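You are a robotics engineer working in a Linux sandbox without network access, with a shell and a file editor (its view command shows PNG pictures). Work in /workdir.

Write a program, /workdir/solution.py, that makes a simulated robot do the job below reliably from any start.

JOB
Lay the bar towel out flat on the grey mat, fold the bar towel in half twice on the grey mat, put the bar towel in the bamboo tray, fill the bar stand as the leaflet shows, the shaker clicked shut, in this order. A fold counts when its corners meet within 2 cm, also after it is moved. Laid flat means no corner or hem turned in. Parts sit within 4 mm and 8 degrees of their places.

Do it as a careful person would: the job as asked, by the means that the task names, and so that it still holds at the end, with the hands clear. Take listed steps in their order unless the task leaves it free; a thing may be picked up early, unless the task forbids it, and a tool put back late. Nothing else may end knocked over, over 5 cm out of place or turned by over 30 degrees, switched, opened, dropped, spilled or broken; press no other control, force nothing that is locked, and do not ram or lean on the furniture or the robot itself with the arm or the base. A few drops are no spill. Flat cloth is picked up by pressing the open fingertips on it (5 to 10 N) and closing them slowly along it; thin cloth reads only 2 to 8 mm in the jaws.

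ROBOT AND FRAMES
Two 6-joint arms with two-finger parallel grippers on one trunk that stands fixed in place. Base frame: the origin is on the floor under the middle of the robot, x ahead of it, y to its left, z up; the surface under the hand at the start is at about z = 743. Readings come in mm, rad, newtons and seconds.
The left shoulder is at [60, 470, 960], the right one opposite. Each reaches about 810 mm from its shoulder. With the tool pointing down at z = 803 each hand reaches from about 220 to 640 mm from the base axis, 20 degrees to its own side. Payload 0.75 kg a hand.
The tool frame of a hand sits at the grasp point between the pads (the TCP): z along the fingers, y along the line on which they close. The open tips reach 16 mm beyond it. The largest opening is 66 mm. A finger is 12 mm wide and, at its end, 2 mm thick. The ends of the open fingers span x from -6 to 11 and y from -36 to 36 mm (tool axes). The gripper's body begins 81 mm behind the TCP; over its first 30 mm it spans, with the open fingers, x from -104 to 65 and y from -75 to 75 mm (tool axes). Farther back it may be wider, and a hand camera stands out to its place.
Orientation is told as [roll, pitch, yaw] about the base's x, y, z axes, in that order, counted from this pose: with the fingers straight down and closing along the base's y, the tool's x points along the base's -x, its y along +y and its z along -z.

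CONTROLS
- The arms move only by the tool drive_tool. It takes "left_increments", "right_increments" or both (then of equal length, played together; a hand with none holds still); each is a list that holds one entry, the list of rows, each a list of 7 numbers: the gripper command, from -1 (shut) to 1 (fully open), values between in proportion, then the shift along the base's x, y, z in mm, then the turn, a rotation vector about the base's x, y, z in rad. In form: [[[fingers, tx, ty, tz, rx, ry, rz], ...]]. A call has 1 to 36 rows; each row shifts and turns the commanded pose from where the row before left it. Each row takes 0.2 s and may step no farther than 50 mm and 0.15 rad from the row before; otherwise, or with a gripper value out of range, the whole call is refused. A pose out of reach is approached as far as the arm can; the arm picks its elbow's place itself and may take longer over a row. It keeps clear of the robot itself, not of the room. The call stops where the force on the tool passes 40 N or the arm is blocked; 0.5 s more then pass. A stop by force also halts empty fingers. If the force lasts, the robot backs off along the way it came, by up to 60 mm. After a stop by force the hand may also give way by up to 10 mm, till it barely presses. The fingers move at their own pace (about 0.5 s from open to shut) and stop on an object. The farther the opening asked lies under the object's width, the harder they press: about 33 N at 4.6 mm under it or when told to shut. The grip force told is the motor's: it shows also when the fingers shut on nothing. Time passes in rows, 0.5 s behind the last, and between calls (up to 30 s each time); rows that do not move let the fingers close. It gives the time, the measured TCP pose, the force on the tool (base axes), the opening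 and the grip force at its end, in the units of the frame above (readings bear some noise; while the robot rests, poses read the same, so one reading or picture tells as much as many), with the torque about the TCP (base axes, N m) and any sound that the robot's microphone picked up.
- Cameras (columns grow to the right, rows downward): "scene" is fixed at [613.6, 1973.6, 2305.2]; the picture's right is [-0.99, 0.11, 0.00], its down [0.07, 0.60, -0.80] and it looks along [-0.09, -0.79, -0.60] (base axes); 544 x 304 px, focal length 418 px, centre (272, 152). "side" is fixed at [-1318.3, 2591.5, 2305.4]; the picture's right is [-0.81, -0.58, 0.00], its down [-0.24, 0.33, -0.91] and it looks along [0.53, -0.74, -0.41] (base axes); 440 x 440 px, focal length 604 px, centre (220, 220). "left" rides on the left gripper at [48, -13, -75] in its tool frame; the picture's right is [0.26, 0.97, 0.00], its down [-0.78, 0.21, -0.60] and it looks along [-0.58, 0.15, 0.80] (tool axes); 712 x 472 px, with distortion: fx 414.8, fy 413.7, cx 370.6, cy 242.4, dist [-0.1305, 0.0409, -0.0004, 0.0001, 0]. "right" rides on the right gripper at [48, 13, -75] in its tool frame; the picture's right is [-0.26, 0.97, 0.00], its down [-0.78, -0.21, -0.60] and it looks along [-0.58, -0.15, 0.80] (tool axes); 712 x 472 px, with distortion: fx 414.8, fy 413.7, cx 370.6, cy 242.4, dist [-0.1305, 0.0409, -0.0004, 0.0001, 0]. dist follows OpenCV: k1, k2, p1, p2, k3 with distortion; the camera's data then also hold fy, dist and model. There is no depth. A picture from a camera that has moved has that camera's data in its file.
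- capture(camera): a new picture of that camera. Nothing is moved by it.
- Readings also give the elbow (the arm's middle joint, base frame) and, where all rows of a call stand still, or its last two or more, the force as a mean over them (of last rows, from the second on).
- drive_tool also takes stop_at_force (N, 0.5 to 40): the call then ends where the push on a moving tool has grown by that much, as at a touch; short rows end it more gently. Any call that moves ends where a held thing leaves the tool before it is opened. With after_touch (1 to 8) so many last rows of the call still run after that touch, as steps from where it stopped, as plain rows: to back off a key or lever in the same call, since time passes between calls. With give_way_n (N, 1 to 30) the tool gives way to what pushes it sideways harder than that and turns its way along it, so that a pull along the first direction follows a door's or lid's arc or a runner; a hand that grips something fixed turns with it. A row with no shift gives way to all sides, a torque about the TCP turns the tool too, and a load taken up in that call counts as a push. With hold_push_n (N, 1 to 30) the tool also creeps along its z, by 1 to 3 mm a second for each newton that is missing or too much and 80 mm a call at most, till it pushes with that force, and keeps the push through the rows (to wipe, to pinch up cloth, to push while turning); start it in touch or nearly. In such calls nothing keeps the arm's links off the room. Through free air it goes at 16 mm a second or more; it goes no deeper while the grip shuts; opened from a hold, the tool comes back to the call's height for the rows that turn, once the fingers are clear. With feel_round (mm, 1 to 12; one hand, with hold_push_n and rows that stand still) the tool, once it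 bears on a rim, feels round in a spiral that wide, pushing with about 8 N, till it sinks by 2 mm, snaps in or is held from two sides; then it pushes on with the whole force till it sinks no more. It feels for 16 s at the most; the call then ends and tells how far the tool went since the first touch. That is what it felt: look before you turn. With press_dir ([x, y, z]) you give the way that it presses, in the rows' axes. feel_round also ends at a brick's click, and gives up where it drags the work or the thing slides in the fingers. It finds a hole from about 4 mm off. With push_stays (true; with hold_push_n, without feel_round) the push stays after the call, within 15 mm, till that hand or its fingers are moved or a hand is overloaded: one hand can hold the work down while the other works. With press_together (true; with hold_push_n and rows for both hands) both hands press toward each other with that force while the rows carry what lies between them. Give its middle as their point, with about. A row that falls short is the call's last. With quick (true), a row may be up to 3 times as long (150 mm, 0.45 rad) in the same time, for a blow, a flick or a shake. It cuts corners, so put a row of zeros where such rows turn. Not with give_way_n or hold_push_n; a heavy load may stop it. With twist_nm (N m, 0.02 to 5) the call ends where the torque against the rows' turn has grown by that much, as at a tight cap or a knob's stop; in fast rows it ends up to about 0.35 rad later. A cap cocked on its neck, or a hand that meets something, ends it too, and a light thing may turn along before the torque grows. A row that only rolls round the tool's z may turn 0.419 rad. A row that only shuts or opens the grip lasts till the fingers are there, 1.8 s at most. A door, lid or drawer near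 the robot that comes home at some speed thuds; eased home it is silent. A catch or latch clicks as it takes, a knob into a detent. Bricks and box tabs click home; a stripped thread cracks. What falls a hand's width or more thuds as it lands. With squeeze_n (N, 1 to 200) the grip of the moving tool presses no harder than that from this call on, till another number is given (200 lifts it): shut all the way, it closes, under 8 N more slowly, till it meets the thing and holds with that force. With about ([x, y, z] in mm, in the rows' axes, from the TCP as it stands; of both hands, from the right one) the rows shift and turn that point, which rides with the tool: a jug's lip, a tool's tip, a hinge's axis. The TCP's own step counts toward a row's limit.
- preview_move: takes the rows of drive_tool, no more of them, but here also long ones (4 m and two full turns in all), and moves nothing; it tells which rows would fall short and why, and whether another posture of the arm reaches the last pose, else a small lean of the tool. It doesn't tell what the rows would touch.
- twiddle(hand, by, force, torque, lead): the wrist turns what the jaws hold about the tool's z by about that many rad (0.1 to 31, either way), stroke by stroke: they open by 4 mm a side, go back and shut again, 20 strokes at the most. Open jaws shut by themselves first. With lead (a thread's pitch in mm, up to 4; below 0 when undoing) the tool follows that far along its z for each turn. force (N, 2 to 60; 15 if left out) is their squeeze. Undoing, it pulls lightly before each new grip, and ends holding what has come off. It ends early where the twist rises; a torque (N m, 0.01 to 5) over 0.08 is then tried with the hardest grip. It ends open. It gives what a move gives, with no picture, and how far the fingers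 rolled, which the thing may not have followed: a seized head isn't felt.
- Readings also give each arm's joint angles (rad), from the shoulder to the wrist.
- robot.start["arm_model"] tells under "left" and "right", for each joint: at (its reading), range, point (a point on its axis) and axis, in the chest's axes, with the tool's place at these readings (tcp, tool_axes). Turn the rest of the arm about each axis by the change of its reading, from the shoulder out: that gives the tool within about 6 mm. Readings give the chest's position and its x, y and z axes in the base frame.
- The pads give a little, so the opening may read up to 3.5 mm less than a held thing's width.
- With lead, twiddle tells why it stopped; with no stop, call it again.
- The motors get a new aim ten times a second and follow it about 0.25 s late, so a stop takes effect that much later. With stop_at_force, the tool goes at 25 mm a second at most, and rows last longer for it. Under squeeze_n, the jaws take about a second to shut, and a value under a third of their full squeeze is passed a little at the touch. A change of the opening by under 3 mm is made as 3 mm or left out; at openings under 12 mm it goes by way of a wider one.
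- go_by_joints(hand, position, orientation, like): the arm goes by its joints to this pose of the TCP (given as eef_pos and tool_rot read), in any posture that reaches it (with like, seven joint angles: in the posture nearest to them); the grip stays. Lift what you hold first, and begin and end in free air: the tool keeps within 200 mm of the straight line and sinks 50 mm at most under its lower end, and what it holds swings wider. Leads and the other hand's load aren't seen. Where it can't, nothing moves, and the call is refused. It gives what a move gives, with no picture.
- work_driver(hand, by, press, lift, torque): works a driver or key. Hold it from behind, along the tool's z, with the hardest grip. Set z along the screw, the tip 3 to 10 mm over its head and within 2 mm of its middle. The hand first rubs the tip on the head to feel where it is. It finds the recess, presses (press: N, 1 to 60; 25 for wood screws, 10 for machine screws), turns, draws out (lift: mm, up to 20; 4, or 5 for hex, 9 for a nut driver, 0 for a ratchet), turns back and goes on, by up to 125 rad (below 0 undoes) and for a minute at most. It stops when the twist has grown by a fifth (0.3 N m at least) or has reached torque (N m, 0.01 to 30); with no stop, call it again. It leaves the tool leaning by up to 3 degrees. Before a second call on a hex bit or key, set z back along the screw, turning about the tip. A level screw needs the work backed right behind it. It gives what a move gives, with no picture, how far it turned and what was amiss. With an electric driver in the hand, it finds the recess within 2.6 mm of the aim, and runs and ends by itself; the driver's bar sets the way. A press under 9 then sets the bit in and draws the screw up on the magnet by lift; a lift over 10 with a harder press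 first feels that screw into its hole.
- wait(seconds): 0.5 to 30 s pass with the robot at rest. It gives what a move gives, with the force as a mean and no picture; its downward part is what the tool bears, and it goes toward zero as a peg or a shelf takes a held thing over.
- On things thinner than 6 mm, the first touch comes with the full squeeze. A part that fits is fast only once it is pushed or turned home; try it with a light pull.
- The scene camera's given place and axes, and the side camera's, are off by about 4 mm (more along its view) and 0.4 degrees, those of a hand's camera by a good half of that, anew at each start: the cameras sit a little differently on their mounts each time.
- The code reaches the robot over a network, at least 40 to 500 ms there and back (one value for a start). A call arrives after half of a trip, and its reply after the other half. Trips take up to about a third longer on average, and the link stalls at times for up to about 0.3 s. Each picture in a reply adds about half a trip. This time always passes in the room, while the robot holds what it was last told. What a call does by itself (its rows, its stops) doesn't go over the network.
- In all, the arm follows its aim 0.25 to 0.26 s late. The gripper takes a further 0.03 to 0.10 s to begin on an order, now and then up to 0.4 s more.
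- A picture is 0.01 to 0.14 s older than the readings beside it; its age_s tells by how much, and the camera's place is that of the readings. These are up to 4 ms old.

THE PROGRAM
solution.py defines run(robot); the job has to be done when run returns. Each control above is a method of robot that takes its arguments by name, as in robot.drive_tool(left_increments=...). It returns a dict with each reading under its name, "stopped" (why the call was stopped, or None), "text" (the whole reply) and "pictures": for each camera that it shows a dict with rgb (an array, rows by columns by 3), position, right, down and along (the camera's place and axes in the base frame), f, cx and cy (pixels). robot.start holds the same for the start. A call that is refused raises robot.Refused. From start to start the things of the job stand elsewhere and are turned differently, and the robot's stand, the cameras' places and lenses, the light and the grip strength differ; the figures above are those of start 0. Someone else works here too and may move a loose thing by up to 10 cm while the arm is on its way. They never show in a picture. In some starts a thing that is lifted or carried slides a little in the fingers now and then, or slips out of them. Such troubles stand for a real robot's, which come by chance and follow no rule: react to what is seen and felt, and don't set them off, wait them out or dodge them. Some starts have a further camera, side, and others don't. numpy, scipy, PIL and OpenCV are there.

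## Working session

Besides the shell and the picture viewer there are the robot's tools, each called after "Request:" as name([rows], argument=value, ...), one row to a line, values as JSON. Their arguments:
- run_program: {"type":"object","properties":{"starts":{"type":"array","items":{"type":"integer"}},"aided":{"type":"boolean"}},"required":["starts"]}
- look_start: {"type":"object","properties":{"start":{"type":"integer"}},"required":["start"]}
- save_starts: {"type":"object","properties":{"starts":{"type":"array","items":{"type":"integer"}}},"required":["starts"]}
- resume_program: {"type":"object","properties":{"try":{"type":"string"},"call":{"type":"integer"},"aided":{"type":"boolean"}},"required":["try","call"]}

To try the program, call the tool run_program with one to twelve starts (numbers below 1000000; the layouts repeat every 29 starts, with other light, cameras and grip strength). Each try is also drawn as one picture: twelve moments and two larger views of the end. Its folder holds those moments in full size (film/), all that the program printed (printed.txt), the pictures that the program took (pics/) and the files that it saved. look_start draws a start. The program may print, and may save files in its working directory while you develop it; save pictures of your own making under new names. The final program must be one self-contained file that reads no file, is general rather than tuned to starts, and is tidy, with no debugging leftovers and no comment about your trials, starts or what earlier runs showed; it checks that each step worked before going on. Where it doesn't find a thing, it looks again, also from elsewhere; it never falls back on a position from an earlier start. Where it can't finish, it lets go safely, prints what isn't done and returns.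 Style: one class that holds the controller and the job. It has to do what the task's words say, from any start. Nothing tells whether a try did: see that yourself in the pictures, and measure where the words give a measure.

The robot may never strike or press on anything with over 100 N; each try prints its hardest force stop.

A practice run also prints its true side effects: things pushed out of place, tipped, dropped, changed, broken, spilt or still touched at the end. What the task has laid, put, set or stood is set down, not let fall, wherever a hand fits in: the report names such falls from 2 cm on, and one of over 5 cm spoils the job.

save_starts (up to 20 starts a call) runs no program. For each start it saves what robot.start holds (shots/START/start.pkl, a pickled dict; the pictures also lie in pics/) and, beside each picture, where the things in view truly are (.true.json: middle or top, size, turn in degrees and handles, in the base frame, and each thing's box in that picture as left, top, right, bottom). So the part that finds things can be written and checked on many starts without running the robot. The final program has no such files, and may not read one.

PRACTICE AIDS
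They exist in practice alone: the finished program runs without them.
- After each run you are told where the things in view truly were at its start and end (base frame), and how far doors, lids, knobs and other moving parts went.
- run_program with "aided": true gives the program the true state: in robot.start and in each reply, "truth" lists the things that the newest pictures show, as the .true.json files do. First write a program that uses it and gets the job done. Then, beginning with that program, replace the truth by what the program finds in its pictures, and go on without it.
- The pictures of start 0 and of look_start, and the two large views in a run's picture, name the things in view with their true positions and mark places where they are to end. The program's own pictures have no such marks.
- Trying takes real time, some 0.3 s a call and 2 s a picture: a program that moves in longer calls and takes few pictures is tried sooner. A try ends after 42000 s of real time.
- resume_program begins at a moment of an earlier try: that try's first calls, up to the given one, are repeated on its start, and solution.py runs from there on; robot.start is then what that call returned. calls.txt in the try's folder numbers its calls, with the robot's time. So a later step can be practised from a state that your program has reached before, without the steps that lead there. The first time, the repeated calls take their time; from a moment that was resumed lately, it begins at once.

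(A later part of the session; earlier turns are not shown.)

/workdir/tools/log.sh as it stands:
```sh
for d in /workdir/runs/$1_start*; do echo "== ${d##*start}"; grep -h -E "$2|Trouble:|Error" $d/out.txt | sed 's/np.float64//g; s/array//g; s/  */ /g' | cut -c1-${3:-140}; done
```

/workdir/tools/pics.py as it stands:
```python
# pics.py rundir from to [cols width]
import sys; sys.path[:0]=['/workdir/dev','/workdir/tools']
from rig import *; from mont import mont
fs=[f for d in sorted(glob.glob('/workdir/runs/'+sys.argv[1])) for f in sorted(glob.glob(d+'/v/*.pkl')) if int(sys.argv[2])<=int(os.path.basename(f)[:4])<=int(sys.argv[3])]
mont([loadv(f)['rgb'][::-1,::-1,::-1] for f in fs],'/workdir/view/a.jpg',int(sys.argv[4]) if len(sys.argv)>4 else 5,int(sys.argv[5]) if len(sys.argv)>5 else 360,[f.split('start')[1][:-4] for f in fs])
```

```bash
cd /workdir; cat runs/025*/out.txt | sed 's/np.float64//g'; python3 tools/pics.py '025*' 156 300 4 480
```

```text
[154]    TRUE [[401, 192, 744], [406, 187, 748], [414, -188, 744], [405, -186, 744]] 0.51 762.0 
[154] RECT f1 [-52.5 -19.    1. ] 0.01 [134.  366.5] 48807
[154] MARK f1 t 270.8
[160] back [-0.1 26.9  4.8]
[162] level [ 1.4 35.4  2.2] 2.57
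[163] both 7.8 [ 5.3 40.1  1.6] 4.66
[167]    TRUE [[401, 192, 744], [408, 186, 748], [379, 152, 765], [462, -4, 744]] 0.32 777.0 
[168] : main(b)
         ~~~~^^^
  File "solution.py", line 9, in main
    b.set_fingers(['right'],20,2); b.shift(['right'],np.array([0,40,0]),step=10); b.rise(['right'],50); b.look('left')
                                   ~~~~~~~^^^^^^^^^^^^^^^^^^^^^^^^^^^^^^^^^^^^^^
  File "/workdir/dev/job.py", line 412, in shift
    return self.glide({hand: [(pose[0] + offset, pose[1])] for hand, pose in poses.items()}, **options)
           ~~~~~~~~~~^^^^^^^^^^^^^^^^^^^^^^^^^^^^^^^^^^^^^^^^^^^^^^^^^^^^^^^^^^^^^^^^^^^^^^^^^^^^^^^^^^
  File "/workdir/dev/job.py", line 385, in glide
    raise Trouble(f"the {hand} hand cannot reach {np.round(pose[0])}")
job.Trouble: the right hand cannot reach [349. 153. 766.]

[168] MARK end t 300.5
```

View /workdir/view/a.jpg

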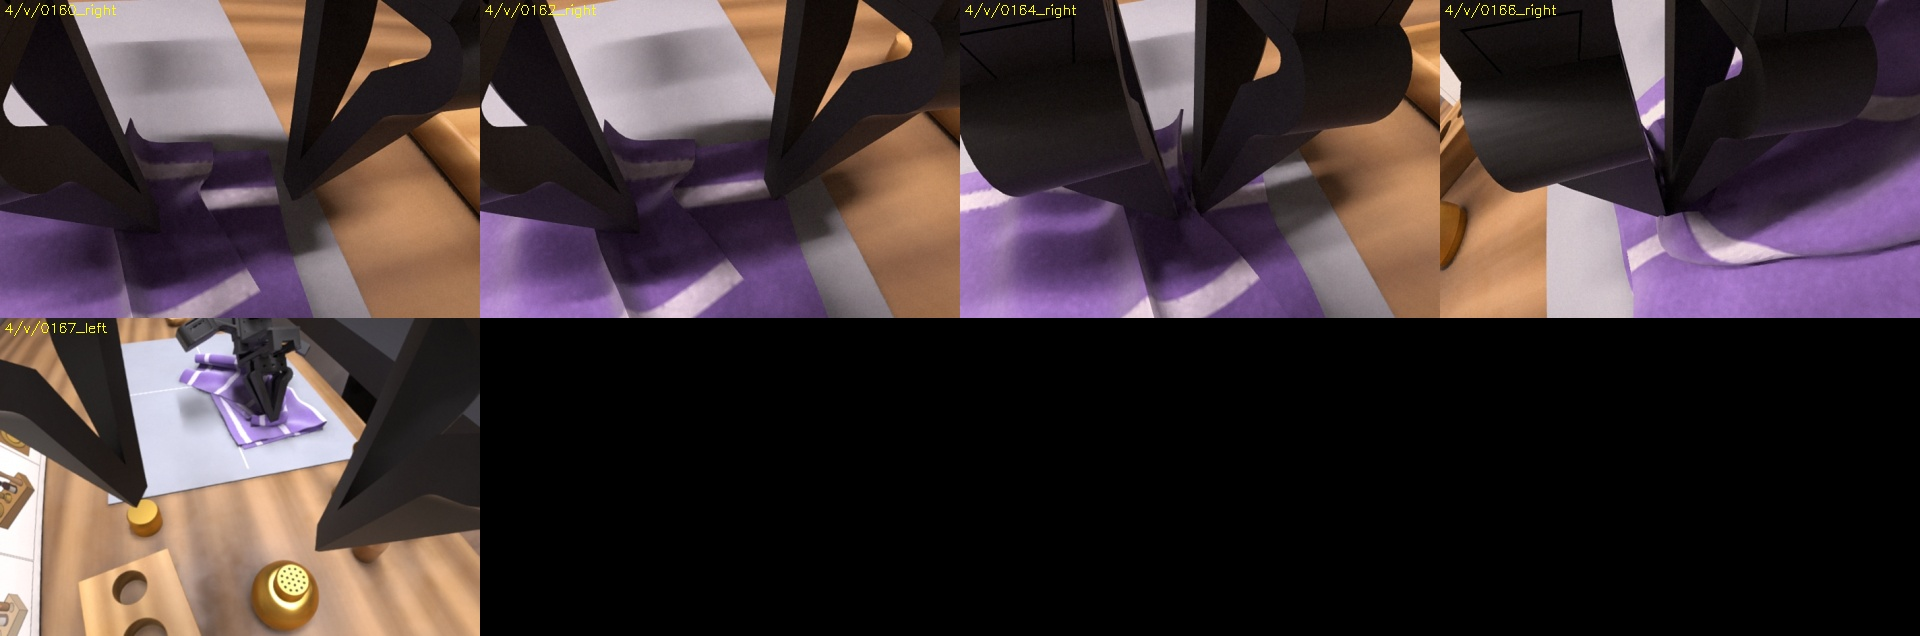

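```bash
cd /workdir && wc -l src/* dev/*.py tools/*
```

```text
    43 src/00_head.py
   156 src/05_funcs.py
   221 src/10_arm.py
   179 src/20_calib.py
    88 src/30_cloth_vision.py
   250 src/40_towel.py
     4 src/90_main.py
    47 dev/b0.py
    23 dev/dry.py
    76 dev/ex.py
   940 dev/job.py
    46 dev/rig.py
    48 dev/v0.py
     7 tools/build.py
     8 tools/ed.py
     1 tools/log.sh
    16 tools/mont.py
    16 tools/ortho.py
     5 tools/pics.py
    10 tools/pp.py
    11 tools/sum.py
    31 tools/tw.py
  2226 total
```

```bash
cd /workdir && cat src/00_head.py src/05_funcs.py src/10_arm.py
```

```text
"""Fold the bar towel into its tray, then fill the bar stand as the leaflet shows.

Lengths are in mm and angles in rad. A pose is a pair (position, rotation matrix) in the base frame.
"""
import cv2
import numpy as np
from scipy import ndimage
from scipy.optimize import least_squares
from scipy.spatial.transform import Rotation

HANDS = ("left", "right")
SIDE = {"left": 1, "right": -1}
OTHER = {"left": "right", "right": "left"}
UP = np.array([0.0, 0.0, 1.0])
FINGERS_DOWN = np.diag([-1.0, 1.0, -1.0])

JOINTS = [0, 1, 3, 4, 5, 6]
JOINT_PLAY = np.array([2.5, 14.5, 5.5, 2.0, 4.5, 2.5]) * 1e-3
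JOINT_SAG = np.array([0.0, 4.0, 4.0, 0.0, 0.0, 0.0]) * 1e-3
# Expected size of an arm's errors: joint zeros, bending per N m of its own weight, shift of its foot.
ARM_ERROR = np.r_[np.radians([1, 1, 1, 3, 3, 3]), np.radians([0.01, 0.1, 0.2, 0.3, 0.6, 0.3]), 6, 3, 2]

FULL_OPENING = 66.0
TIP = np.array([3.5, 0.0, 15.7])
# Straight edges of a finger in the tool frame; y counts outward from the pad.
FINGER_EDGES = np.array([[[7.0, 0.0, 15.65], [0.0, 0.0, 15.69]],
                         [[-2.91, 0.32, 12.0], [-12.57, 2.97, -15.0]],
                         [[8.78, 3.97, 12.0], [13.31, 13.18, -10.0]]])

TABLE_Z = 740.0
MAT_Z = 743.0
MAT_HALF = np.array([170.0, 220.0])
CLOTH_Z = MAT_Z + 1
CHART_ORIGIN = np.array([160.0, -720.0, 0.0])
CHART_SIZE = (720, 1400)

TOWEL_HALF = np.array([135.0, 186.0])
PINCH_DEPTH = 32.0
FLAT_CORNER = 0.4
HEM_INSET = 13.0
STUB = 10.0
CLOTH_GAP = 0.25
PLEAT = 52.0


class Trouble(Exception):
    """A step of the job cannot be carried out."""


def norm(v):
    return np.linalg.norm(v, axis=-1)


def unit(v):
    v = np.asarray(v, float)
    return v / np.maximum(np.linalg.norm(v, axis=-1, keepdims=True), 1e-12)


def turn(vector):
    return Rotation.from_rotvec(vector).as_matrix()


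def turn_vector(matrix):
    return Rotation.from_matrix(matrix).as_rotvec()


def wrap(angle):
    return (angle + np.pi) % (2 * np.pi) - np.pi


def bearing(v):
    return np.arctan2(v[1], v[0])


def compass(angle):
    return np.stack([np.cos(angle), np.sin(angle), np.zeros_like(angle)], axis=-1)


def at_height(point, z):
    return np.array([point[0], point[1], z], float)


def attitude(heading, lean=0.0, spin=0.0):
    """Tool rotation with the fingers swung by lean from straight down toward heading, then spun about them."""
    return turn(heading * UP) @ turn([0.0, -lean, 0.0]) @ FINGERS_DOWN @ turn(-spin * UP)


def sample(image, pixels):
    """Interpolated values of a one-channel image at (column, row) places of any shape."""
    return ndimage.map_coordinates(image, [pixels[..., 1], pixels[..., 0]], order=1, mode="nearest")


def soften(residuals, scale):
    """Residuals under a Cauchy loss, so that outliers weigh little in a least-squares fit."""
    return np.sign(residuals) * scale * np.sqrt(np.log1p((residuals / scale) ** 2))


def lens_rays(view, pixels):
    """Rays through pixels, in the camera's axes."""
    pixels = np.asarray(pixels, float).reshape(-1, 1, 2)
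    if not len(pixels):
        return np.zeros((0, 3))
    matrix = np.array([[view["f"], 0, view["cx"]], [0, view["fy"], view["cy"]], [0, 0, 1]])
    flat = cv2.undistortPointsIter(pixels, matrix, np.asarray(view["dist"]), None, None, (3, 20, 1e-6))
    return np.c_[flat.reshape(-1, 2), np.ones(len(pixels))]


def rays(view, pixels):
    return unit(lens_rays(view, pixels) @ view["axes"].T)


def on_level(view, pixels, z):
    """Where the rays through pixels meet the level plane at height z."""
    ray = rays(view, pixels)
    return view["eye"] + ray * ((z - view["eye"][2]) / np.minimum(ray[:, 2], -1e-3))[:, None]


def project(view, points):
    """Pixels of points; those behind the camera or far beside its view land well outside the picture."""
    local = (np.asarray(points, float) - view["eye"]) @ view["axes"]
    flat = np.clip(local[..., :2] / np.maximum(local[..., 2:], 1e-3), -3, 3)
    x, y = flat[..., 0], flat[..., 1]
    k1, k2, p1, p2, k3 = view["dist"]
    r2 = x * x + y * y
    radial = 1 + r2 * (k1 + r2 * (k2 + r2 * k3))
    u = x * radial + 2 * p1 * x * y + p2 * (r2 + 2 * x * x)
    v = y * radial + p1 * (r2 + 2 * y * y) + 2 * p2 * x * y
    return np.stack([view["f"] * u + view["cx"], view["fy"] * v + view["cy"]], axis=-1)


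def in_picture(view, pixels, margin=4):
    size = np.array(view["rgb"].shape[1::-1])
    return ((pixels >= margin) & (pixels < size - margin)).all(axis=-1)


def meet(origins, directions):
    """The point nearest to several rays, and its largest distance from them."""
    across = np.eye(3) - np.einsum("ni,nj->nij", directions, directions)
    point = np.linalg.lstsq(across.sum(0), np.einsum("nij,nj->i", across, origins), rcond=None)[0]
    return point, norm(np.einsum("nij,nj->ni", across, point - np.asarray(origins))).max()


def disc(radius):
    return cv2.getStructuringElement(cv2.MORPH_ELLIPSE, (2 * radius + 1, 2 * radius + 1))


def grow(mask, radius):
    """Dilate a mask, or erode it for a negative radius."""
    change = cv2.dilate if radius > 0 else cv2.erode
    return change(mask.astype(np.uint8), disc(abs(radius))) > 0


def magenta(rgb):
    """How far a colour lies from green: high for the towel, near zero for greys, low for wood, lowest for gold."""
    image = np.log(cv2.GaussianBlur(rgb.astype(np.float32), (0, 0), 0.8) + 15)
    return image[..., 0] + image[..., 2] - 2 * image[..., 1]


def chart(view, image, z):
    """A picture redrawn on the level plane at height z, indexed by x and y in mm from CHART_ORIGIN."""
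    x, y = np.mgrid[:CHART_SIZE[0] // 4, :CHART_SIZE[1] // 4] * 4 + 1.5
    pixels = project(view, np.dstack([x, y, np.full(x.shape, z)]) + CHART_ORIGIN).astype(np.float32)
    return cv2.remap(image.astype(np.float32), cv2.resize(pixels, CHART_SIZE[::-1]), None, cv2.INTER_LINEAR)


def on_chart(image, points):
    return sample(image.astype(np.float32, copy=False), (np.asarray(points) - CHART_ORIGIN)[..., 1::-1])


def chart_points(cells, z):
    return np.c_[cells, np.full(len(cells), z)] + CHART_ORIGIN


def largest_patch(mask):
    labels, count = ndimage.label(mask)
    return labels == 1 + np.bincount(labels.ravel())[1:].argmax() if count else mask


def fit_line(points):
    """Middle and direction (from the first point toward the last) of a line through points, and their scatter."""
    middle = points.mean(0)
    _, spread, axes = np.linalg.svd(points - middle, full_matrices=False)
    return middle, axes[0] * np.sign(axes[0] @ (points[-1] - points[0]) + 1e-9), spread[1] / np.sqrt(len(points))


def outline(mask, z):
    """Points 1 mm apart, anticlockwise around a patch of the chart."""
    contour = max(cv2.findContours(mask.astype(np.uint8), cv2.RETR_EXTERNAL, cv2.CHAIN_APPROX_NONE)[0], key=len)
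    cells = ndimage.gaussian_filter1d(contour[:, 0, ::-1].astype(float), 1.5, axis=0, mode="wrap")
    length = np.r_[0, np.cumsum(norm(np.diff(cells, axis=0)))]
    return chart_points(np.column_stack([np.interp(np.arange(length[-1]), length, column) for column in cells.T]), z)


def rectangle(points):
    """Middle, axes (nearest to the base's) and size of a patch that is about rectangular."""
    angle = np.radians(cv2.minAreaRect(points[:, :2].astype(np.float32))[2])
    axes = turn(wrap(4 * angle) / 4 * UP)
    low, high = np.percentile(points @ axes, [2, 98], axis=0)
    return axes @ (low + high) / 2, axes, (high - low)[:2] / 0.96


class Bartender:
    """Controls the two arms and does the job."""

    def __init__(self, robot):
        self.robot = robot
        self.now = robot.start
        self.arm = {hand: self.read_arm(robot.start, hand) for hand in HANDS}
        self.error = {hand: np.zeros(len(ARM_ERROR)) for hand in HANDS}
        self.slack = {hand: np.zeros(6) for hand in HANDS}
        self.opening = {hand: FULL_OPENING for hand in HANDS}
        self.mount = {hand: self.read_mount(robot.start, hand) for hand in HANDS}
        self.finger_shadow = {}
        self.mat = None
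        self.mat_yaw = 0.0
        self.dice = np.random.default_rng(0)
        self.inset = {}
        #INIT

    # ------------------------------------------------------------------ kinematics

    @staticmethod
    def read_arm(start, hand):
        model = start["arm_model"][hand]
        chest = np.array(start["chest position"])
        return {"at": np.array(model["at"])[JOINTS], "range": np.array(model["range"])[JOINTS],
                "points": np.array(model["point"])[JOINTS] + chest, "axes": unit(np.array(model["axis"])[JOINTS]),
                "tcp": np.array(model["tcp"]) + chest,
                "tool": Rotation.from_matrix(np.array(model["tool_axes"]).T).as_matrix()}

    @staticmethod
    def read_pose(reply, hand):
        rotation = Rotation.from_euler("xyz", reply[hand + "_tool_rot"]).as_matrix() @ FINGERS_DOWN
        return np.array(reply[hand + "_eef_pos"], float), rotation

    def read_mount(self, start, hand):
        picture = start["pictures"][hand]
        position, rotation = self.read_pose(start, hand)
        axes = Rotation.from_matrix(np.c_[picture["right"], picture["down"], picture["along"]]).as_matrix()
        return rotation.T @ (picture["position"] - position), rotation.T @ axes

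    def chain(self, hand, joints):
        """The arm as its motors tell it: TCP, tool rotation, and a point and the axis of each joint."""
        arm = self.arm[hand]
        steps = turn(arm["axes"] * (joints - arm["at"])[:, None])
        rotation, shift = np.eye(3), np.zeros(3)
        points, axes = np.empty((6, 3)), np.empty((6, 3))
        for i, step in enumerate(steps):
            points[i] = rotation @ arm["points"][i] + shift
            axes[i] = rotation @ arm["axes"][i]
            rotation = rotation @ step
            shift = points[i] - rotation @ arm["points"][i]
        return rotation @ arm["tcp"] + shift, rotation @ arm["tool"], points, axes

    def weight_torque(self, hand, joints):
        _, rotation, points, axes = self.chain(hand, joints)
        centres = np.array([points[1:3].mean(0), points[[2, 4]].mean(0), points[4] + rotation @ [10, 0, 80]])
        borne = np.array([0.8, 0.7, 0.8]) * (np.arange(6)[:, None] <= [1, 2, 5])
        lever = borne @ centres - borne.sum(1)[:, None] * points
        return 9.81e-3 * (lever[:, 0] * axes[:, 1] - lever[:, 1] * axes[:, 0])

    def invert(self, hand, pose, joints):
        """Refine joint angles at which the chain nearly takes a pose."""
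        for _ in range(2):
            position, rotation, points, axes = self.chain(hand, joints)
            miss = np.r_[(pose[0] - position) / 300, turn_vector(pose[1] @ rotation.T)]
            jacobian = np.c_[np.cross(axes, position - points) / 300, axes]
            joints = joints + np.linalg.solve(jacobian @ jacobian.T + 2e-3 * np.eye(6), jacobian @ miss)
        return joints

    def joints(self, hand):
        return self.invert(hand, self.read_pose(self.now, hand), np.array(self.now[hand + "_joint angles"])[JOINTS])

    def true_pose(self, hand, joints, error=None, torque=None):
        error = self.error[hand] if error is None else error
        torque = self.weight_torque(hand, joints) if torque is None else torque
        position, rotation, _, _ = self.chain(hand, joints + error[:6] + error[6:12] * torque)
        return position + error[12:], rotation

    def pose(self, hand):
        return self.true_pose(hand, self.joints(hand))

    def tip(self, hand):
        position, rotation = self.pose(hand)
        return position + rotation @ TIP

    def shoulder(self, hand):
        return self.arm[hand]["points"][1]

    def outward(self, hand, point):
        """Heading from a hand's shoulder to a point."""
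        return bearing(np.asarray(point)[:2] - self.shoulder(hand)[:2])

    def posture(self, hand, pose, near=None):
        """Closed-form joint angles with the elbow up, and the forearm rolled least or nearest to given angles."""
        arm = self.arm[hand]
        shoulder, elbow, wrist = arm["points"][[1, 2, 4]]
        upper, lower = norm(elbow - shoulder), norm(wrist - elbow)

        def arm_angles(span):
            length = norm(span)
            lift = np.arccos((upper ** 2 + length ** 2 - lower ** 2) / (2 * upper * length))
            bend = np.arccos((length ** 2 - upper ** 2 - lower ** 2) / (2 * upper * lower))
            return np.array([arm["axes"][0, 2] * bearing(span), np.arccos(span[2] / length) - lift, bend])

        span = pose[0] - norm(arm["tcp"] - wrist) * pose[1][:, 2] - shoulder
        if not 130 < norm(span) < upper + lower - 7:
            return None
        joints = np.r_[arm["at"][:3] + arm_angles(span) - arm_angles(wrist - shoulder), 0, 0, 0]
        _, rotation, _, axes = self.chain(hand, joints)
        frame = np.c_[axes[3], axes[4], np.cross(axes[3], axes[4])]
        m = frame.T @ pose[1] @ rotation.T @ frame
        roll, pitch, spin = np.arctan2(m[1, 0], -m[2, 0]), np.arccos(min(m[0, 0], 1)), np.arctan2(m[0, 1], m[0, 2])
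        if abs(wrap(roll - (0 if near is None else near[3]))) > np.pi / 2:
            roll, pitch, spin = wrap(roll + np.pi), -pitch, wrap(spin + np.pi)
        joints[3:] = roll, pitch, spin * np.sign(axes[3] @ axes[5])
        return joints

    def reach(self, hand, pose, near=None):
        """Joint readings at which the hand truly takes a pose, or None if it cannot with ease."""
        error = self.error[hand]
        joints = self.posture(hand, (pose[0] - error[12:], pose[1]), near)
        low, high = (self.arm[hand]["range"] + [0.1, -0.1]).T
        if joints is None or (joints < low).any() or (joints > high).any():
            return None
        exact = self.invert(hand, (pose[0] - error[12:], pose[1]), joints)
        return exact - error[:6] - error[6:12] * self.weight_torque(hand, exact)

    # ------------------------------------------------------------------ motion

    def gap(self, hand):
        return self.now[hand + "_finger_gap"]

    def force(self, hand):
        return np.array(self.now.get(hand + "_mean force", self.now[hand + "_contact_force"]))

    def drive(self, steps, openings=None, **options):
        """Send rows of (shift, turn) for one or both hands. Tells why they were stopped, if they were."""
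        rows = {}
        for hand, step in steps.items():
            wanted = np.broadcast_to((openings or {}).get(hand, self.opening[hand]), len(step))
            rows[hand] = np.c_[np.clip(wanted / FULL_OPENING * 2 - 1, -1, 1), step]
            self.opening[hand] = float(wanted[-1])
        for first in range(0, max(map(len, rows.values())), 36):
            batch = {hand + "_increments": [row[first:first + 36].tolist()] for hand, row in rows.items()}
            self.now = self.robot.drive_tool(**batch, **options)
            if self.now["stopped"]:
                break
        return self.now["stopped"]

    def aim_of(self, hand, joints):
        """The commanded pose that holds the joints there, against their friction and the arm's weight."""
        return self.chain(hand, joints + self.slack[hand] - JOINT_SAG * self.weight_torque(hand, joints))[:2]

    def follow(self, tracks, **options):
        """Lead the joints through equally long lists of angles, taking up their play on the way."""
        steps = {}
        for hand, track in tracks.items():
            last = self.joints(hand)
            aims = [self.aim_of(hand, last)]
            for joints in track:
                taken_up = np.clip((joints - last) / 0.0015, -1, 1) * 2 * JOINT_PLAY
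                self.slack[hand] = np.clip(self.slack[hand] + taken_up, -JOINT_PLAY, JOINT_PLAY)
                aims.append(self.aim_of(hand, joints))
                last = joints
            steps[hand] = np.array([np.r_[b[0] - a[0], turn_vector(b[1] @ a[1].T)] for a, b in zip(aims, aims[1:])])
        room = 3 if options.get("quick") else 1
        sizes = [np.maximum(norm(step[:, :3]) / 49, norm(step[:, 3:]) / 0.147) for step in steps.values()]
        pieces = (np.max(sizes, axis=0) / room).astype(int) + 1
        return self.drive({hand: np.repeat(step / pieces[:, None], pieces, axis=0) for hand, step in steps.items()},
                          **options)

    def glide(self, paths, step=35.0, **options):
        """Move hands in straight lines through equally long lists of poses, by about step each row."""
        last = {hand: self.pose(hand) for hand in paths}
        tracks = {hand: [self.joints(hand)] for hand in paths}
        for poses in zip(*paths.values()):
            legs = {hand: (pose[0] - last[hand][0], turn_vector(pose[1] @ last[hand][1].T))
                    for hand, pose in zip(paths, poses)}
            count = int(max(max(norm(shift) / step, norm(spin) / max(0.13, step / 330)) for shift, spin in legs.values())) + 1
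            for hand, (shift, spin) in legs.items():
                for part in np.arange(1, count + 1) / count:
                    pose = last[hand][0] + part * shift, turn(part * spin) @ last[hand][1]
                    joints = self.reach(hand, pose, tracks[hand][-1])
                    if joints is None:
                        raise Trouble(f"the {hand} hand cannot reach {np.round(pose[0])}")
                    tracks[hand].append(joints)
            last = dict(zip(paths, poses))
        return self.follow({hand: track[1:] for hand, track in tracks.items()}, **options)

    def swing(self, goals, **options):
        """Move hands through free air by evenly turning their joints."""
        ends, count = {}, 1
        for hand, pose in goals.items():
            ends[hand] = self.reach(hand, pose)
            if ends[hand] is None:
                raise Trouble(f"the {hand} hand cannot reach {np.round(pose[0])}")
            count = max(count, int(np.abs(ends[hand] - self.joints(hand)).max() / 0.14) + 1,
                        int(norm(pose[0] - self.pose(hand)[0]) / 40) + 1)
        return self.follow({hand: np.linspace(self.joints(hand), end, count + 1)[1:] for hand, end in ends.items()},
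                           **options)

    def settle(self, goals, within=1.5, tries=3):
        """Correct what the soft joints left undone."""
        for _ in range(tries):
            off = {hand: [pose] for hand, pose in goals.items() if norm(self.pose(hand)[0] - pose[0]) > within}
            if not off:
                return
            self.glide(off)

    def shift(self, hands, offset, **options):
        poses = {hand: self.pose(hand) for hand in hands}
        return self.glide({hand: [(pose[0] + offset, pose[1])] for hand, pose in poses.items()}, **options)

    def set_fingers(self, hands, opening, rows=1, **options):
        ramps = {hand: np.linspace(self.gap(hand), opening, rows + 1)[1:] for hand in hands}
        return self.drive({hand: np.zeros((rows, 6)) for hand in hands}, ramps, **options)

    def pause(self, seconds):
        self.now = self.robot.wait(seconds=seconds)
```

```bash
cd /workdir && cat src/20_calib.py src/30_cloth_vision.py
```

```text
    # ------------------------------------------------------------------ cameras and calibration

    def look(self, hand):
        """A picture from a hand's camera, with the camera's corrected place."""
        view = dict(self.robot.capture(camera=hand)["pictures"][hand])
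        view.update(hand=hand, joints=self.joints(hand), gap=self.gap(hand))
        view["torque"] = self.weight_torque(hand, view["joints"])
        return self.place_view(view)

    def place_view(self, view, error=None):
        position, rotation = view["tool"] = self.true_pose(view["hand"], view["joints"], error, view["torque"])
        eye, axes = self.mount[view["hand"]]
        view.update(eye=position + rotation @ eye, axes=rotation @ axes)
        return view

    def viewing_pose(self, hand, target, rotation, distance, row=-0.15):
        """The pose in which a camera has the target before it; row shifts the target down the picture."""
        eye, axes = self.mount[hand]
        return target - rotation @ (eye + axes @ unit([0.0, row, 1.0]) * distance), rotation

    @staticmethod
    def crests(strength, normals, where):
        """Sub-pixel places and normals of the pixels at which strength peaks across its normal."""
        rows, columns = np.nonzero(where)
        pixels, normal, middle = np.c_[columns, rows].astype(float), normals[where], strength[where]
        before, after = sample(strength, pixels - normal), sample(strength, pixels + normal)
        peak = (middle > before) & (middle >= after)
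        pixels += normal * (0.5 * (before - after) / (before + after - 2 * middle - 1e-6))[:, None]
        return pixels[peak], normal[peak]

    def mat_marks(self, view):
        """Pixels and normals of the mat's border (normal toward the wood) and of its white cross."""
        image = cv2.GaussianBlur(view["rgb"].astype(np.float32), (0, 0), 1.2)
        light = image.mean(2)
        orange = image[..., 0] - image[..., 2]
        warmth = orange / (3 * light + 15)
        grey = ((warmth < 0.075) & (light > 90) & (image[..., 1] > 0.93 * light)).astype(np.float32)

        slope = np.dstack([cv2.Sobel(orange, -1, 1, 0), cv2.Sobel(orange, -1, 0, 1)]) / 8
        border, out = self.crests(norm(slope), unit(slope), norm(slope) > 5)
        keep = ((sample(grey, border - 4 * out) > 0.9) & (sample(grey, border - 9 * out) > 0.9)
                & (sample(warmth, border + 4 * out) > 0.1) & (sample(light, border + 4 * out) > 65))
        border, out = border[keep], out[keep]

        xx, yy, xy = (cv2.Sobel(light, -1, *order) / 4 for order in ((2, 0), (0, 2), (1, 1)))
        ridge = np.hypot((xx - yy) / 2, xy) - (xx + yy) / 2
        cross, over = self.crests(ridge, compass(0.5 * np.arctan2(-2 * xy, yy - xx))[..., :2], (ridge > 1) & (grey > 0))
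        keep = np.ones(len(cross), bool)
        for step in (7, 11):
            beside = np.array([cross - step * over, cross + step * over])
            shade = sample(light, beside)
            keep &= (sample(light, cross) > shade.max(0) + 5) & (np.ptp(shade, axis=0) < 10)
            keep &= sample(grey, beside).min(0) > 0.9
        pixels, normals = np.r_[border, cross[keep]], np.r_[out, over[keep]]
        inside = np.flatnonzero(in_picture(view, pixels, 7))[::5]
        return pixels[inside], normals[inside], inside < len(border)

    def mat_lines(self, view):
        """For each mark: its ray, the mat axis across its line, the line's offset, and its place on the table."""
        if "marks" not in view:
            view["marks"] = self.mat_marks(view)
        pixels, normals, is_border = view["marks"]
        places = on_level(view, pixels, MAT_Z)
        along = unit(on_level(view, pixels + normals[:, ::-1] * [-1, 1], MAT_Z) - places)
        across = np.cross(UP, along) @ turn(self.mat_yaw * UP)
        axis = np.abs(across).argmax(1)
        facing = across[np.arange(len(axis)), axis]
        keep = (np.abs(facing) > 0.95) & (rays(view, pixels)[:, 2] < -0.2)
        offset = is_border * np.sign(facing) * MAT_HALF[axis]
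        return lens_rays(view, pixels)[keep], axis[keep], offset[keep], places[keep]

    def find_mat(self, views):
        """A rough middle of the mat: the place that most marks agree on."""
        _, axis, offset, places = map(np.concatenate, zip(*map(self.mat_lines, views)))
        middle = []
        for i, span in enumerate(((300, 560), (-200, 200))):
            votes = (places[:, i] - offset)[axis == i]
            choices = np.arange(*span, 5.0)
            support = np.exp(-((votes - choices[:, None]) / 25) ** 2).sum(1)
            if support.max() < 30:
                return None
            middle.append(choices[support.argmax()])
        return at_height(middle, MAT_Z)

    def fit_mount(self, hand, views):
        """Find how a camera sits on its hand from the outline of the open fingers."""
        bright = np.percentile([view["rgb"].max(2) for view in views], 70, axis=0).astype(np.float32)
        self.finger_shadow[hand] = grow(bright < 0.6 * np.percentile(bright, 80), 3)
        bright = cv2.GaussianBlur(bright, (0, 0), 1)
        half = views[0]["gap"] / 2
        edges = np.concatenate([(FINGER_EDGES + [0, half, 0]) * [1, side, 1] for side in (-1, 1)])
        cores = np.repeat([[3, -half, 8], [3, half, 8]], len(FINGER_EDGES), axis=0)
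        points = np.linspace(edges[:, 0], edges[:, 1], 12, axis=1)
        eye, axes = self.mount[hand]

        def camera(change):
            return dict(views[0], eye=eye + 3.0 * change[:3], axes=turn(0.004 * change[3:]) @ axes)

        change = np.zeros(6)
        for width, scale in ((40, 10.0), (20, 3.0), (5, 1.0)):
            pixels = project(camera(change), points)
            out = unit(pixels[:, -1] - pixels[:, 0])[:, ::-1] * [-1, 1]
            out *= np.sign(((pixels[:, 0] - project(camera(change), cores)) * out).sum(1))[:, None]
            steps = np.arange(-width, width, 0.25)
            profile = sample(bright, pixels[:, :, None] + steps[:, None] * out[:, None, None])
            found = pixels + steps[(profile[..., 6:] - profile[..., :-6]).argmax(2) + 3][..., None] * out[:, None]
            change = least_squares(lambda c: np.r_[soften(
                ((project(camera(c), points) - found) * out[:, None]).sum(2).ravel(), scale), c], change).x
        self.mount[hand] = camera(change)["eye"], camera(change)["axes"]

    def fit_arms(self, views):
        """Find the arms' errors and the mat's place from pictures of the mat. Tells the share of marks that fit."""
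        size = len(ARM_ERROR)

        def adopt(values):
            self.error = {hand: values[i * size:(i + 1) * size] * ARM_ERROR for i, hand in enumerate(HANDS)}
            self.mat, self.mat_yaw = at_height(values[-3:-1] * 100, MAT_Z), values[-1] * 0.05
            for view in views:
                self.place_view(view)

        def misses(values):
            adopt(values)
            frame, result = turn(self.mat_yaw * UP), []
            for view, (ray, axis, offset) in zip(views, marks):
                eye, ray = (view["eye"] - self.mat) @ frame, ray @ view["axes"].T @ frame
                aside = offset - eye[axis]
                result.append(view["f"] * (ray[np.arange(len(axis)), axis] * eye[2] + ray[:, 2] * aside)
                              / np.hypot(aside, eye[2]))
            return np.concatenate(result)

        values = np.r_[self.error["left"] / ARM_ERROR, self.error["right"] / ARM_ERROR, self.mat[:2] / 100,
                       self.mat_yaw / 0.05]
        for gate, scale in ((70, 15.0), (20, 3.0), (6, 1.5)):
            marks = []
            for view in views:
                ray, axis, offset, places = self.mat_lines(view)
                local = ((places - self.mat) @ turn(self.mat_yaw * UP))[:, :2]
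                near = (np.abs(local[np.arange(len(axis)), axis] - offset) < gate) & (np.abs(local) < MAT_HALF + gate).all(1)
                marks.append((ray[near], axis[near], offset[near]))
            values = least_squares(lambda v: np.r_[0.15 * soften(misses(v), scale), v[:-3], v[-1]], values,
                                   max_nfev=12).x
        fits = np.abs(misses(values)) < 2
        return fits.sum() / max(len(fits), 50 * len(views))

    def resting_pose(self, hand):
        return np.array([330.0, SIDE[hand] * 330.0, 1010.0]), attitude(-SIDE[hand] * 0.7, 0.1)

    def calibrate(self):
        """Look at the mat from many sides to learn where the hands truly are."""
        for y, lean in ((170, -0.1), (260, 0.2), (130, -0.3)):
            self.swing({hand: (np.array([340.0, SIDE[hand] * y, 1010.0]), attitude(-SIDE[hand] * 0.9, lean))
                        for hand in HANDS})
            self.mat = self.find_mat([self.look(hand) for hand in HANDS])
            if self.mat is not None:
                break
        else:
            raise Trouble("the grey mat is not to be seen")
        # Hand places from the mat's middle (ahead, outward, up), the view's heading beside it, and the lean.
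        stations = ((-140, 250, 200, 0.0, 0.0), (-130, 430, 220, 0.0, 0.1), (0, 400, 200, 0.1, 0.0),
                    (110, 400, 220, 0.0, 0.0), (100, 270, 200, -0.2, 0.0), (0, 270, 290, 0.2, -0.2),
                    (20, 130, 200, -0.6, 0.0), (-40, 150, 190, 0.0, 0.5), (-120, 100, 260, 0.4, -0.1),
                    (-150, 20, 170, 0.3, 0.1), (-60, 50, 90, 0.0, 0.3), (-110, 150, 260, -0.2, 0.4))
        views = []
        for rise in (0, 30):
            for hand in HANDS:
                self.swing({OTHER[hand]: self.resting_pose(OTHER[hand])})
                for x, y, z, aside, lean in stations:
                    position = self.mat + [x, SIDE[hand] * y, z + rise]
                    heading = bearing(self.mat - position) + SIDE[hand] * aside
                    poses = [(position, attitude(heading, lean + more)) for more in (0, 0.2, 0.4)]
                    poses = [pose for pose in poses if self.reach(hand, pose) is not None]
                    if poses:
                        self.swing({hand: poses[0]})
                        views.append(self.look(hand))
                self.fit_mount(hand, [view for view in views if view["hand"] == hand])
            if self.fit_arms(views) > 0.7:
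                return
        raise Trouble("the arms could not be calibrated on the mat")

    # ------------------------------------------------------------------ seeing the towel

    def look_at(self, hand, target, heading, distance=450.0):
        """A picture of a place, as steeply from above as the arm allows, between its open fingers."""
        for lean in np.arange(-0.1, 0.95, 0.1):
            pose = self.viewing_pose(hand, target, attitude(heading, lean), distance)
            if self.reach(hand, pose) is not None:
                break
        self.opening[hand] = FULL_OPENING
        self.swing({hand: pose})
        return self.look(hand)

    def see_towel(self, view):
        """Add to a view what it shows of the towel on the table: its patch of the chart and its outline's corners."""
        seen = view["seen"] = chart(view, ~self.finger_shadow[view["hand"]], CLOTH_Z) > 0.99
        view["tint"] = np.minimum(chart(view, magenta(view["rgb"]), CLOTH_Z), 0.5)
        least = np.interp(chart(view, view["rgb"][..., 1], CLOTH_Z), [140, 210], [0.33, 0.2])
        purple = grow(grow((view["tint"] > least) & seen, -1), 1)
        towel = view["towel"] = ndimage.binary_fill_holes(largest_patch(grow(grow(purple, 9), -9)))
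        view.update(middle=None, corners=[])
        if towel.sum() > 1500:
            view["middle"] = chart_points(np.argwhere(towel), CLOTH_Z).mean(0)
            view["outline"] = outline(towel, CLOTH_Z)
            view["free"] = on_chart(grow(seen, -4), view["outline"]) > 0.5
            view["corners"] = list(self.outline_corners(view))
        return view

    @staticmethod
    def outline_corners(view):
        """The towel's own corners, lying flat, score over 0.45: square, straight, with a stripe along one side."""
        points = view["outline"]
        ahead, behind = np.roll(points, -22, 0) - points, np.roll(points, 22, 0) - points
        angles = (bearing(behind.T) - bearing(ahead.T)) % (2 * np.pi)
        sharpest = (angles < 2.4) & (angles == ndimage.minimum_filter1d(angles, 31, mode="wrap"))
        for i in np.flatnonzero(sharpest & ndimage.minimum_filter1d(view["free"], 41, mode="wrap")):
            lines = [fit_line(points[(i + way * np.arange(5, 35)) % len(points)]) for way in (1, -1)]
            middles, sides, scatter = map(np.array, zip(*lines))
            point = meet(middles, sides)[0]
            point = point if norm(point - points[i]) < 6 else points[i]
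            steps = np.arange(4.0, 45.0)[:, None]
            patch = on_chart(view["tint"], point + steps[:, None] * sides[0] + steps * sides[1])
            profiles = np.array([patch.mean(0), patch.mean(1)])
            long = profiles.var(1).argmax()
            stripe = steps[ndimage.uniform_filter1d(profiles[long], 9).argmin(), 0]
            flaws = abs(sides[0] @ sides[1]) + scatter.max() / 4 + min(abs(stripe - 15.5) / 12, 1) ** 2 / 2
            yield {"point": point, "inward": turn(angles[i] / 2 * UP) @ unit(ahead[i]), "long": sides[long],
                   "short": sides[1 - long], "score": profiles[long].var() / (patch.var() + 1e-3) - flaws}

    @staticmethod
    def stripe_direction(view, around, radius):
        """The way that the towel's stripes mostly run near a point."""
        cells = np.argwhere(grow(view["towel"], -5))
        cells = tuple(cells[norm(chart_points(cells, around[2]) - around) < radius].T)
        slope = [ndimage.gaussian_filter(view["tint"], 2, order)[cells] for order in ((1, 0), (0, 1))]
        return compass(np.angle(((slope[0] + 1j * slope[1]) ** 2).sum()) / 2 + np.pi / 2)

    def find_towel(self):
        """A view that has the towel in its middle, wherever on the table it lies."""
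        for hand, (x, y), heading in (("right", (160, -360), 0.1), ("right", (0, -60), 1.3), ("left", (0, 60), -1.3),
                                      ("right", (-40, -400), -0.3), ("right", (220, -100), 0.7),
                                      ("right", (200, -560), -0.3), ("left", (0, 300), 0.0)):
            view = self.see_towel(self.look_at(hand, self.mat + [x, y, 0], heading))
            if view["middle"] is not None:
                if view["middle"][1] < self.mat[1] - 250:
                    heading = self.outward(hand, view["middle"])
                view = self.see_towel(self.look_at(hand, view["middle"], heading))
            if view["middle"] is not None:
                return view
        raise Trouble("the towel is not to be seen")

    def survey_mat(self):
        """Look at the mat from both sides. Tells the views and the points that the towel covers in both."""
        goals = {}
        for hand in HANDS:
            for back in range(0, 160, 8):
                goals[hand] = self.mat + [-75, SIDE[hand] * (320 + back), 370 - back / 3], attitude(-SIDE[hand] * np.pi / 2)
                if self.reach(hand, goals[hand]) is not None:
                    break
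        self.opening = dict.fromkeys(HANDS, FULL_OPENING)
        self.swing(goals)
        views = {hand: self.see_towel(self.look(hand)) for hand in HANDS}
        left, right = views.values()
        covered = (left["towel"] | ~left["seen"]) & (right["towel"] | ~right["seen"]) & (left["towel"] | right["towel"])
        self.tw()  #DBG
        if covered.sum() < 3000:
            raise Trouble("the towel is not on the mat")
        return views, chart_points(np.argwhere(covered), CLOTH_Z)
```

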